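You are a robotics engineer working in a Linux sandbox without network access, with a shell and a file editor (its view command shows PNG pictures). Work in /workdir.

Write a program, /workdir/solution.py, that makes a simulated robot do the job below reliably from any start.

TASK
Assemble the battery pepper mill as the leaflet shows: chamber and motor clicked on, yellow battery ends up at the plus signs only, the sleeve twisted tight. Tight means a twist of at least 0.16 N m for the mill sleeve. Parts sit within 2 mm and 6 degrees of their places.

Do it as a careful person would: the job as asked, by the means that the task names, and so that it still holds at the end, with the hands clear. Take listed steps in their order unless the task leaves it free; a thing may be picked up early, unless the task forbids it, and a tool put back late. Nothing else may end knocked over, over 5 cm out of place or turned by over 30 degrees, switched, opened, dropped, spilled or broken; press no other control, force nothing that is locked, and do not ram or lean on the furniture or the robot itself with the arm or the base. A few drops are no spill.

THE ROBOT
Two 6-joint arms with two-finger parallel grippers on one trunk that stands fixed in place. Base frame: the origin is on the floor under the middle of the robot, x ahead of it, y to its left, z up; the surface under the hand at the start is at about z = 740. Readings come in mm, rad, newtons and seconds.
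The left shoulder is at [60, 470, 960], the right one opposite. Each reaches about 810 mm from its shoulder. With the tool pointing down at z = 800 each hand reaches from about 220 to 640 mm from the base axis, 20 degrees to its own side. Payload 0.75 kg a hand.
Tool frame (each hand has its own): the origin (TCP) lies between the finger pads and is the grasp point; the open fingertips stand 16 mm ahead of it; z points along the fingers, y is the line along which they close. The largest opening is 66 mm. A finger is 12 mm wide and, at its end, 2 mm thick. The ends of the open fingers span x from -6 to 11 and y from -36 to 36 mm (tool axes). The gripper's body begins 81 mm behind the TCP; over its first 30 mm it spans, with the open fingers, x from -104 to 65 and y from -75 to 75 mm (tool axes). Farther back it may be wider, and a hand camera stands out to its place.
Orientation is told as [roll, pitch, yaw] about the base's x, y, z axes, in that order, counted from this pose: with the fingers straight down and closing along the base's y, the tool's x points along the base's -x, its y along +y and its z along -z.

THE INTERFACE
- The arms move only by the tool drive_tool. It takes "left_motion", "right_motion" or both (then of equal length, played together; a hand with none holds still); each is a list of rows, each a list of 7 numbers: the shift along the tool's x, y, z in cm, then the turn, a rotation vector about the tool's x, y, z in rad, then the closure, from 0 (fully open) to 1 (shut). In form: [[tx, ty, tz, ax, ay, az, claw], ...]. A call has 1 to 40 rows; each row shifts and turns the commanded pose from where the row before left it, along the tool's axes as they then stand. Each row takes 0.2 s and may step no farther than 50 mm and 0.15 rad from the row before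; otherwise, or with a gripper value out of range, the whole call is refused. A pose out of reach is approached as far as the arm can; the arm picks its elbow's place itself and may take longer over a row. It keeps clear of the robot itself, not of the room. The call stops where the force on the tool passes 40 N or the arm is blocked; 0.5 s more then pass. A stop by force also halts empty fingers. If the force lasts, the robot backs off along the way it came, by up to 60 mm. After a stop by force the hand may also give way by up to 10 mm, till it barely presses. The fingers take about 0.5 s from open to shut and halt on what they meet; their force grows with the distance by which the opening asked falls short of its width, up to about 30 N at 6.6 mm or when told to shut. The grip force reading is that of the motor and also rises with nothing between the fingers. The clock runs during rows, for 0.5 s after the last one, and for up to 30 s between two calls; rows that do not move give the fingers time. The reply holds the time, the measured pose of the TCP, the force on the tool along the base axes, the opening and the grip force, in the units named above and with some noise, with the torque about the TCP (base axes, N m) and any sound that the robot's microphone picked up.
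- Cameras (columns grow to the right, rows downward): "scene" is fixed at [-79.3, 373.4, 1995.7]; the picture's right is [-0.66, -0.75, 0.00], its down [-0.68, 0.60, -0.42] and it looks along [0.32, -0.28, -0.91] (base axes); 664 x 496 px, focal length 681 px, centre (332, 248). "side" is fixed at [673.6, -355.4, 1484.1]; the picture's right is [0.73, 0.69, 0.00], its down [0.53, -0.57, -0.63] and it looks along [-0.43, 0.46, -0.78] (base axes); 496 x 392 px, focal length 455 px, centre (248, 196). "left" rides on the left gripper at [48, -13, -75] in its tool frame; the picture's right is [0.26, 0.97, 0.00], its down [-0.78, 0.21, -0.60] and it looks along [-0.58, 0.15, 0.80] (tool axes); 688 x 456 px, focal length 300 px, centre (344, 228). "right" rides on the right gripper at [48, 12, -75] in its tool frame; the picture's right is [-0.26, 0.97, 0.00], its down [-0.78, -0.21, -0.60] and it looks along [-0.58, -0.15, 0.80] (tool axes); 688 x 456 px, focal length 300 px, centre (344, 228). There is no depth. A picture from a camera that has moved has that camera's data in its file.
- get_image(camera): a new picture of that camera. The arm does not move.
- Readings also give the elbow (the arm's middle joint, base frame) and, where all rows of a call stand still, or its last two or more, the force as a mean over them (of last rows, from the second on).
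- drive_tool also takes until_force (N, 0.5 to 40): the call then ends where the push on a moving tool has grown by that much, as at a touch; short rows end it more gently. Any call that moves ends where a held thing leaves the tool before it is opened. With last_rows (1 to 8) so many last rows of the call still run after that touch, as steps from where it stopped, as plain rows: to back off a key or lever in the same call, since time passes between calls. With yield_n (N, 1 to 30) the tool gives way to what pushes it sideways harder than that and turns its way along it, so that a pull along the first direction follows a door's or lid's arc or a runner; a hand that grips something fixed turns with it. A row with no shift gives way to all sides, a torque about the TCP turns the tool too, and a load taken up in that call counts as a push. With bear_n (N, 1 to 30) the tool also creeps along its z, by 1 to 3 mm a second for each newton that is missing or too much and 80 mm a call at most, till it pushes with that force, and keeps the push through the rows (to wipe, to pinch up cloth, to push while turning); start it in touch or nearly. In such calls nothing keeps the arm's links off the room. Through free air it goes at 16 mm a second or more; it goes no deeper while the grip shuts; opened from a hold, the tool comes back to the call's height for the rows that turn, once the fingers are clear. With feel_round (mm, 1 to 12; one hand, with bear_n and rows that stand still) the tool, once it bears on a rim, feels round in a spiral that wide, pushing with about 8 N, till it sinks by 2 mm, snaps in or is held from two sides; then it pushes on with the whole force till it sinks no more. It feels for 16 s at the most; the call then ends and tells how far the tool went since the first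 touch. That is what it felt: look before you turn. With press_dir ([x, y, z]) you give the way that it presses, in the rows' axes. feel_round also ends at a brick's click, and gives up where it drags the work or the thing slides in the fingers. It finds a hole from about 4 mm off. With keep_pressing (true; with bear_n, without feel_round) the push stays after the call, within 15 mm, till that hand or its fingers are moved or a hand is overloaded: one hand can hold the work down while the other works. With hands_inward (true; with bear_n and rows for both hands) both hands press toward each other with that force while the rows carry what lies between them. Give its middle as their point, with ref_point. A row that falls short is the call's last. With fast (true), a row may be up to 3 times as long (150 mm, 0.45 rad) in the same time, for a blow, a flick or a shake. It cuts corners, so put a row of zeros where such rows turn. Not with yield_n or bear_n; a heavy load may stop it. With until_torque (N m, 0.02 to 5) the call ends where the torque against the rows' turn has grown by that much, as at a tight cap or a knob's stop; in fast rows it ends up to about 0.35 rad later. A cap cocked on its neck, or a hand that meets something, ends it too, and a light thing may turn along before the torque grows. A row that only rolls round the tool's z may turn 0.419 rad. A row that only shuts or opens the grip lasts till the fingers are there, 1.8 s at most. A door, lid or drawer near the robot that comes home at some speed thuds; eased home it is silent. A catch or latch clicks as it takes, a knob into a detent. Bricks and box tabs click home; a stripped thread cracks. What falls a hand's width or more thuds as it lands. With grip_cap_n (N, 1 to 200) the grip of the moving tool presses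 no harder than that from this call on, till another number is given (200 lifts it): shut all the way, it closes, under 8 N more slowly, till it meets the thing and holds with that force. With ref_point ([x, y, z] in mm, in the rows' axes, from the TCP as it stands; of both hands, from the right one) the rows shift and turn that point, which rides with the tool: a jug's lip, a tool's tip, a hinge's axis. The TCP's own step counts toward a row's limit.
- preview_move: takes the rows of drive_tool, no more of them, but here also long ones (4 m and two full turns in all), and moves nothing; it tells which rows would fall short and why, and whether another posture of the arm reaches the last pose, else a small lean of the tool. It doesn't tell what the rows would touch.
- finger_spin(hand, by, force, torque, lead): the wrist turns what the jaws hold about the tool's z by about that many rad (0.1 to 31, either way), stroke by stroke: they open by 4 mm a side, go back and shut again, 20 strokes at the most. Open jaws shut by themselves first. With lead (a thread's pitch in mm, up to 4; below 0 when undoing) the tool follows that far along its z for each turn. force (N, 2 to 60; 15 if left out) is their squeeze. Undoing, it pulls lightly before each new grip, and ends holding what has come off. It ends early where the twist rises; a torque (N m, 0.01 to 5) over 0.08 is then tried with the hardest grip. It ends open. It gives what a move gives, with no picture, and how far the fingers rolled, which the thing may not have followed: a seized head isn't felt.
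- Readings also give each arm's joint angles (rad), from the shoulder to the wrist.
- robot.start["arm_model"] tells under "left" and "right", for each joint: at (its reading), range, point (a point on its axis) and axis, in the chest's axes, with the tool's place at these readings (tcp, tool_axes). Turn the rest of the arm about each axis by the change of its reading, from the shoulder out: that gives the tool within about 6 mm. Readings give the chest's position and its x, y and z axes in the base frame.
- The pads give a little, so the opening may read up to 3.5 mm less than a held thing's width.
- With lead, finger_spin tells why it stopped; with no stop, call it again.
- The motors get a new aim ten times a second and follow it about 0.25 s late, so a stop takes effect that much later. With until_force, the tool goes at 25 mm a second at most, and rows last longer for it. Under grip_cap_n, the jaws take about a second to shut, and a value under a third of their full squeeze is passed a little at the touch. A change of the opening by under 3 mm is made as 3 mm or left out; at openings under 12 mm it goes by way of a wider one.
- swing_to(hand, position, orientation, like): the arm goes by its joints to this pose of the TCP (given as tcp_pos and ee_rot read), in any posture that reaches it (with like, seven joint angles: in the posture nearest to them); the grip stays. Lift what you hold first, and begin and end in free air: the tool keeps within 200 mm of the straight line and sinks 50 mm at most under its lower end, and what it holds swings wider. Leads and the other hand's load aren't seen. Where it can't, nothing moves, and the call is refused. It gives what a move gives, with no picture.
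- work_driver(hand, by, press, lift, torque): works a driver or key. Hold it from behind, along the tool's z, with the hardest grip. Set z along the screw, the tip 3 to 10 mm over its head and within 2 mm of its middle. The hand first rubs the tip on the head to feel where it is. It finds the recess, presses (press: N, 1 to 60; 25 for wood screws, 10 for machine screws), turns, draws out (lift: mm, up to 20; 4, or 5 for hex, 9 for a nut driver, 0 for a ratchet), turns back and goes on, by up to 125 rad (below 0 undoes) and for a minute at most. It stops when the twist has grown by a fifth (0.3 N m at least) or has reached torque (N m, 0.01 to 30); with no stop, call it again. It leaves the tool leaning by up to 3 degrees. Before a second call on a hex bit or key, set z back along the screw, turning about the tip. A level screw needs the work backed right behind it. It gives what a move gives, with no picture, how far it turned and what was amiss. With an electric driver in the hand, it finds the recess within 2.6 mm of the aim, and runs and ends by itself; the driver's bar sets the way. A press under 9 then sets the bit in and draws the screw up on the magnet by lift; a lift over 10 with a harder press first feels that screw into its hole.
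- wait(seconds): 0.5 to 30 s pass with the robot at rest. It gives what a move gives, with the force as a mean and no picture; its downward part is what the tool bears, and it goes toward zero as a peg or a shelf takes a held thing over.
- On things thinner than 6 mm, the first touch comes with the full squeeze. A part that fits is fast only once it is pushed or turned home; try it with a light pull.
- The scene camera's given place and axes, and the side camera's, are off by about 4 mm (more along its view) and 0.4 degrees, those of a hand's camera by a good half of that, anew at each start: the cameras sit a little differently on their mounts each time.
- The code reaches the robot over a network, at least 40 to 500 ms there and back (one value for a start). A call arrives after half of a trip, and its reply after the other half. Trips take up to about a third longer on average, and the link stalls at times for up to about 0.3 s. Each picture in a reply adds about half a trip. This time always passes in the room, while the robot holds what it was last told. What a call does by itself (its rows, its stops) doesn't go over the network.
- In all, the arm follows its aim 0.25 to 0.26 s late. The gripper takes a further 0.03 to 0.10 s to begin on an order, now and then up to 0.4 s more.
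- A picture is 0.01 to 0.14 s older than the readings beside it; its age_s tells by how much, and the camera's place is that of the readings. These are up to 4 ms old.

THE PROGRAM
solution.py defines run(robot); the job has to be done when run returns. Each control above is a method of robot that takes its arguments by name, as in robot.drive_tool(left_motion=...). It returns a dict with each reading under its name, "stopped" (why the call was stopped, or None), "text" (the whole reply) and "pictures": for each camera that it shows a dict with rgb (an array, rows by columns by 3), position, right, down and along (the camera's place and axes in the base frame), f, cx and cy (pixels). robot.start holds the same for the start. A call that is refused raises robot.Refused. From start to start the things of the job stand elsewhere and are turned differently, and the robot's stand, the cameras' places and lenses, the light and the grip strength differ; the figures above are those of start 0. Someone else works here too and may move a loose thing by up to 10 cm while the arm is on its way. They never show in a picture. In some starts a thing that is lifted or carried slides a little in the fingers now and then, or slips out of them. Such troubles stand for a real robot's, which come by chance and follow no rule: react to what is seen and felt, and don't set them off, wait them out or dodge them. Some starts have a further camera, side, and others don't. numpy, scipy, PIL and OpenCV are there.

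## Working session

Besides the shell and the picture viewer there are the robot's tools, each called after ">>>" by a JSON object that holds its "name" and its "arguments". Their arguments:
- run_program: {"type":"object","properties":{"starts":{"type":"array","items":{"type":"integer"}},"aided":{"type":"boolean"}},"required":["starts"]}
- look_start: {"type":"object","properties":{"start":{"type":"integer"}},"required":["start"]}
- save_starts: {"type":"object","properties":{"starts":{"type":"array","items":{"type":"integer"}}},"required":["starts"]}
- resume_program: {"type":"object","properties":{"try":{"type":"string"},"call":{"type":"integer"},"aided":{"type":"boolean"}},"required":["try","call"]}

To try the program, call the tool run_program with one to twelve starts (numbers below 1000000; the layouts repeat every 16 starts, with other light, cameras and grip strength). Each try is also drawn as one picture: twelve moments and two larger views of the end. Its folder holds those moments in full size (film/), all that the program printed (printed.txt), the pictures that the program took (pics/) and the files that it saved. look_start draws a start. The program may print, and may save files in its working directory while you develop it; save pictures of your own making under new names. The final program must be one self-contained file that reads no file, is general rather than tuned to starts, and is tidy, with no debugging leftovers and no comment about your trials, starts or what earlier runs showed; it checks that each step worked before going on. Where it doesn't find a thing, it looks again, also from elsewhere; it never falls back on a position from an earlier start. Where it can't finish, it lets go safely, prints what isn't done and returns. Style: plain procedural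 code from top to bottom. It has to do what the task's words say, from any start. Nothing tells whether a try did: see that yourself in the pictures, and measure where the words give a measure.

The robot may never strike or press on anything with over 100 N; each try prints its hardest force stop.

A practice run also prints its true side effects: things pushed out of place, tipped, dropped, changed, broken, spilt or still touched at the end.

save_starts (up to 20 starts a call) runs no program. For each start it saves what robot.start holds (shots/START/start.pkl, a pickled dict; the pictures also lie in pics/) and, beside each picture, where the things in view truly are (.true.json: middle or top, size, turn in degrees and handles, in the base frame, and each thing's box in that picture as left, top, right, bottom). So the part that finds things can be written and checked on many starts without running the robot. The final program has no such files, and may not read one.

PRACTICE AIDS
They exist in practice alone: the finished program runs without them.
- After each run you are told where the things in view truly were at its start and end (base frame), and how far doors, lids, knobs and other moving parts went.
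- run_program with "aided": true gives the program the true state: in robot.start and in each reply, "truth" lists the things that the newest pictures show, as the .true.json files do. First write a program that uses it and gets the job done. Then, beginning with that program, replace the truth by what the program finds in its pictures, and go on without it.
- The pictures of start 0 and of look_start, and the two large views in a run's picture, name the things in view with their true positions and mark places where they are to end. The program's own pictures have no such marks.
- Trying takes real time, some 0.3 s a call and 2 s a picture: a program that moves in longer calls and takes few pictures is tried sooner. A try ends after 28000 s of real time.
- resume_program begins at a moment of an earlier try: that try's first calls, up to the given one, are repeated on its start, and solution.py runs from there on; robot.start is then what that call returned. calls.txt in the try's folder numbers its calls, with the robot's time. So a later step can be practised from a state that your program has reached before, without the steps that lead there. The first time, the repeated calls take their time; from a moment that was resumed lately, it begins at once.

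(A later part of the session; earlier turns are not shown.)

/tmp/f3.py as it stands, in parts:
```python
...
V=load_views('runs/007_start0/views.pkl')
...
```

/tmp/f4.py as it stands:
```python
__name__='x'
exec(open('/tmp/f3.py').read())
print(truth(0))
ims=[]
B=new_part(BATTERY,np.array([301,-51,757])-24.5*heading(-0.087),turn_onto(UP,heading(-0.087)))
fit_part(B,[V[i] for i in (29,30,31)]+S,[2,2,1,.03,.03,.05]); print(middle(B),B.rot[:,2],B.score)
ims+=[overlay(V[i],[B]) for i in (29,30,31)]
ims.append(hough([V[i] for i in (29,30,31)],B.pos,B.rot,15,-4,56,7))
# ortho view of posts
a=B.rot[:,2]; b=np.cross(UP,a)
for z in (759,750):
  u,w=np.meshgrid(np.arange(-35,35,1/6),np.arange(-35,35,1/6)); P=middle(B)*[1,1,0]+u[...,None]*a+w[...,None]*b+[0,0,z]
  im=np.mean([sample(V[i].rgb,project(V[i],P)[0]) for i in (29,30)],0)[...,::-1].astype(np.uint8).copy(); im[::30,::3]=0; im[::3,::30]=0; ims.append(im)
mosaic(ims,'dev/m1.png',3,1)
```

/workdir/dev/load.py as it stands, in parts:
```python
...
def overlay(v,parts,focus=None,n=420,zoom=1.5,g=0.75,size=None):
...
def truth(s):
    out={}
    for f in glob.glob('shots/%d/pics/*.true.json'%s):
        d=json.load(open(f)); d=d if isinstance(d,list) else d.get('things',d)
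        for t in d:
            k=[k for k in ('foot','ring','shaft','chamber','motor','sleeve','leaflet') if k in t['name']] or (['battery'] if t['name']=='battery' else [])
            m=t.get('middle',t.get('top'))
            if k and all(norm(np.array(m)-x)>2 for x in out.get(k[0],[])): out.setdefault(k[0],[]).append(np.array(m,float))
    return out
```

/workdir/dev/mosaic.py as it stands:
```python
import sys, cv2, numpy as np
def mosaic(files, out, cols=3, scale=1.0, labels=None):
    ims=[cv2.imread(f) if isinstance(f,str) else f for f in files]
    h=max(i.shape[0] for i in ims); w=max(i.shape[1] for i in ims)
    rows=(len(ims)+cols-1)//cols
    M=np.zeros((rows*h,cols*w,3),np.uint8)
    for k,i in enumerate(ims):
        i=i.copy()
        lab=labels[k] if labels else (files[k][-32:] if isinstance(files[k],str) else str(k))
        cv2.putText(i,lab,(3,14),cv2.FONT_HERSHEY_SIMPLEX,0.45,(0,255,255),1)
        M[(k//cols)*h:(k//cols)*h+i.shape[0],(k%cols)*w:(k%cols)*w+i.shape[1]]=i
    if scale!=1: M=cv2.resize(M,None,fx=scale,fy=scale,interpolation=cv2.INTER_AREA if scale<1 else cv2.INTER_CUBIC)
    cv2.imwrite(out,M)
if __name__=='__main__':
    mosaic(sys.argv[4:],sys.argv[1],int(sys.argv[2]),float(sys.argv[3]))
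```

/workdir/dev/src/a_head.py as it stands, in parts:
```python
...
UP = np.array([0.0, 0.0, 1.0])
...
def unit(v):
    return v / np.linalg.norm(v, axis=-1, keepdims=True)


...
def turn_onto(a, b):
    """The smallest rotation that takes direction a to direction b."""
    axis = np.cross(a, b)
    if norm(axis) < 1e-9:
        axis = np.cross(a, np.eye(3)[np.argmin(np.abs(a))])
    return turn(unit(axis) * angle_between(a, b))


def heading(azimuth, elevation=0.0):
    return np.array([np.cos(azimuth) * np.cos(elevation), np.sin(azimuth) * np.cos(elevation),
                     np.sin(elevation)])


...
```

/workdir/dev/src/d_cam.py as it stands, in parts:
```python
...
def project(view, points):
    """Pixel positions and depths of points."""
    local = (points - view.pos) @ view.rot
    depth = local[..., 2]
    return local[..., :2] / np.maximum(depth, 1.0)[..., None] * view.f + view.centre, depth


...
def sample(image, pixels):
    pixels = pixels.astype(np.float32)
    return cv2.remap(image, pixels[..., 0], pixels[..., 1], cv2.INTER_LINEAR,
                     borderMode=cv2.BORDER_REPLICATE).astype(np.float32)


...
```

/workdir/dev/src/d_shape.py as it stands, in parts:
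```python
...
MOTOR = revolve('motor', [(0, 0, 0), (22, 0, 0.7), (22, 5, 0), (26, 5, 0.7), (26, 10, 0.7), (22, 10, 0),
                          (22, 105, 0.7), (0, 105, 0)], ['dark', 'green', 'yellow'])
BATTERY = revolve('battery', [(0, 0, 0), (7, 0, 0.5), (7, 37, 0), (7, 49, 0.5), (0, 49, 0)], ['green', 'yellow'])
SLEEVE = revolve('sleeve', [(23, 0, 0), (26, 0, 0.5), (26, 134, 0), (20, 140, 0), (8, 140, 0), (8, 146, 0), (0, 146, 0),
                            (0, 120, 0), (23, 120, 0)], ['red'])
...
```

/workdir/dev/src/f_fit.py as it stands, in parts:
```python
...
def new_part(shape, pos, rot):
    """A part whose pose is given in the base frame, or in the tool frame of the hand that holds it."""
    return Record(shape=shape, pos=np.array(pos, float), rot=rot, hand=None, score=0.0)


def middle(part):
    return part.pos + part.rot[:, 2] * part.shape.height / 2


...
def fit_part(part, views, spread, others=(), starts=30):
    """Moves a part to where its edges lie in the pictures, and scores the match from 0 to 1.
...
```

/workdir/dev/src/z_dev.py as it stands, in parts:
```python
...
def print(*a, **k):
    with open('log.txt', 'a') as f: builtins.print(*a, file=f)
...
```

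View /workdir/dev/m1.png

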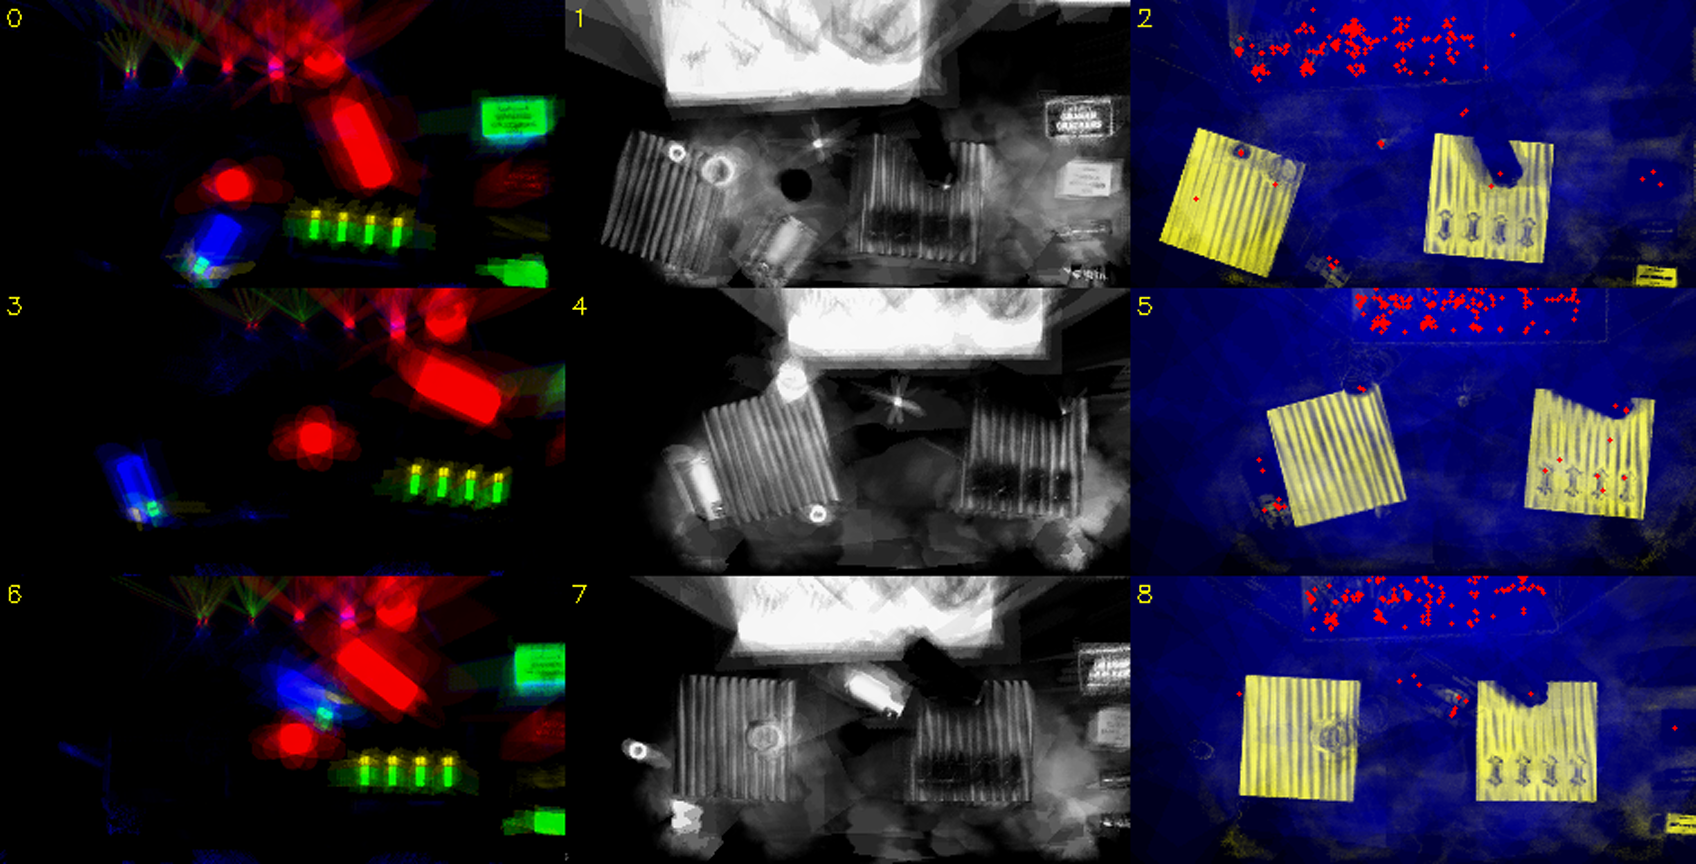

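```bash
cd /workdir; head -c 500 shots/0/pics/*scene.true.json; echo; python3 - <<'E'
import json,glob
d=json.load(open(glob.glob('/workdir/shots/0/pics/*scene.true.json')[0]))
print(type(d), d[0].keys() if isinstance(d,list) else d.keys())
E
```

```text
{"time_s": 0.0, "things": [{"name": "mill foot", "centre": [371.0, 133.0, 760.0], "size": [52.0, 52.0, 41.0], "yaw": -82.0, "tilt": 0, "foot_top_z": [740.0, 781.0], "box": [262, 269, 290, 300]}, {"name": "burr ring", "centre": [425.0, 332.0, 758.0], "size": [26.0, 26.0, 16.0], "yaw": 138.0, "tilt": 0, "foot_top_z": [750.0, 766.0], "box": [168, 322, 176, 337]}, {"name": "burr shaft", "centre": [440.0, 98.0, 769.0], "size": [16.0, 16.0, 58.0], "yaw": -61.0, "tilt": 0, "foot_top_z": [740.0, 798.0],
<class 'dict'> dict_keys(['time_s', 'things'])
```

```bash
cd /workdir; sed -i "s/m=t.get('middle',t.get('top'))/m=t.get('centre')/; s/ if k in t\['name'\]\]/ if t['name'].endswith(k) or t['name']==k+' unit']/" dev/load.py; sed -i 's/^print(truth(0))/print({k:len(v) for k,v in truth(0).items()})/' /tmp/f4.py; python3 /tmp/f4.py
```

```text
{'foot': 1, 'ring': 1, 'shaft': 1, 'battery': 4, 'chamber': 1, 'motor': 1, 'sleeve': 1, 'leaflet': 1}
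[299.86 -49.5  755.95] [ 0.99 -0.11  0.01] 0.3714216
[(2.75, -2.75, 0.43), (8.75, -1.75, 0.51), (4.75, -1.25, 0.56), (0.5, -0.75, 0.74), (3.75, -0.5, 0.55), (6.25, 0.0, 1.0), (8.25, 0.25, 0.6), (9.75, 0.5, 0.47), (0.5, 1.0, 0.55), (2.5, 1.25, 0.48), (6.0, 1.75, 0.49), (0.75, 6.5, 0.47), (7.0, 34.75, 0.91), (2.25, 35.75, 0.43), (0.5, 36.0, 0.7), (3.5, 36.5, 0.5), (7.25, 37.25, 0.44), (13.25, 37.75, 0.45), (7.0, 48.5, 0.92), (4.25, 50.0, 0.5), (0.5, 51.0, 0.52), (2.25, 51.5, 0.41), (4.75, 52.0, 0.42), (3.0, 54.5, 0.49)]
```

View /workdir/dev/m1.png

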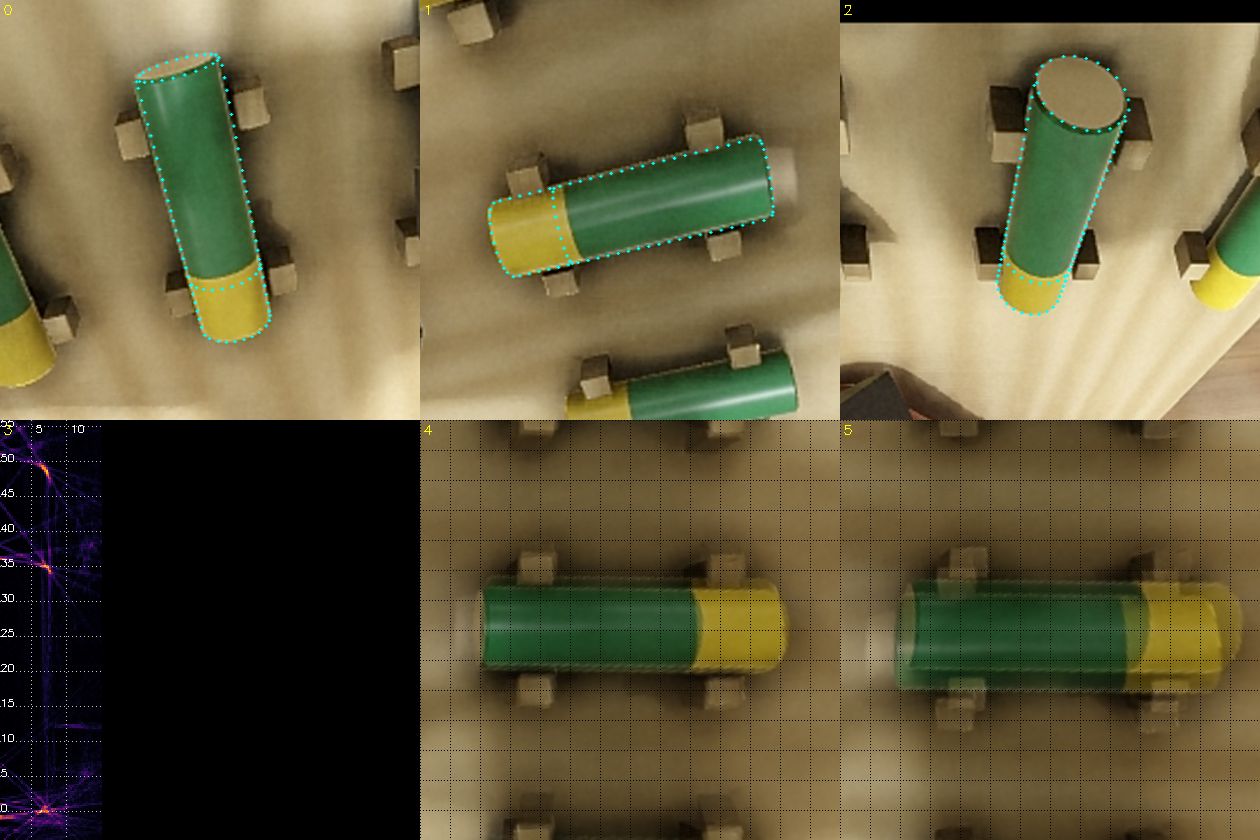

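```bash
cd /workdir; sed -i 's/(7, 37, 0), (7, 49, 0.5), (0, 49, 0)/(7, 35, 0), (7, 49, 0.7), (2.5, 49, 0), (2.5, 50.5, 0), (0, 50.5, 0)/' dev/src/d_shape.py; cat > /tmp/f5.py <<'E'
__name__='x'
exec(open('/tmp/f3.py').read())
ims=[];hs=[]
for sh,c,az,vi,rng in ((MOTOR,(350,60,944),90,(21,22,23),(-5,25)),(MOTOR,(350,60,944),180,(24,25),None),(MOTOR,(350,60,944),-90,(26,27,28),None),(SLEEVE,(350,-60,944),-90,(36,37,38),(-5,25)),(SLEEVE,(350,-60,944),180,(39,40),None)):
    a=heading(np.radians(az)); P=new_part(sh,np.array(c)-a*sh.height/2,turn_onto(UP,a)); vs=[V[i] for i in vi]
    fit_part(P,vs,[5,5,5,.06,.06,.06],starts=200); fit_part(P,vs,[2,2,2,.03,.03,.03]); print(middle(P),P.rot[:,2],P.score)
    v=vs[-1]
    if vi[0] in (24,39):
        e=unit(np.cross(P.rot[:,2],v.pos-middle(P))); 
        h,r=np.meshgrid(np.arange(-5,153,1/6),np.arange(-32,32,1/6)); im=sample(v.rgb,project(v,P.pos+h[...,None]*P.rot[:,2]+r[...,None]*e)[0])[...,::-1]
        im=np.clip((im/255)**.6*270,0,255).astype(np.uint8); im[12::30,::4]=255; im[::4,::30]=255; hs.append(im)
    else: ims.append(overlay(v,[P],zoom=1.1 if sh is MOTOR else .85,g=.55,n=384))
    if vi[0]==26:
        x,y=np.meshgrid(np.arange(-24,24,1/8),np.arange(-24,24,1/8)); Q=P.pos+105*P.rot[:,2]+x[...,None]*P.rot[:,0]+y[...,None]*P.rot[:,1]
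        im=sample(V[27].rgb,project(V[27],Q)[0])[...,::-1]; im=np.clip((im/255)**.5*350,0,255).astype(np.uint8); im[32::40,::4]=255; im[::4,32::40]=255; ims.append(im)
cv2.imwrite('dev/m1.png',np.vstack([np.pad(np.hstack(ims),((0,0),(0,948*2-384*4),(0,0))),np.hstack(hs)]))
E
python3 /tmp/f5.py
```

```text
[349.2   66.05 936.56] [ 0.02  1.   -0.02] 0.46063346
[348.74  65.11 934.71] [-1.    0.01 -0.03] 0.37814584
[349.76  68.23 939.14] [-0.01 -1.    0.05] 0.35433376
[349.85 -62.35 938.74] [-0.01 -1.    0.  ] 0.5292598
[352.63 -68.07 941.93] [-1.   -0.01  0.01] 0.5582777
```

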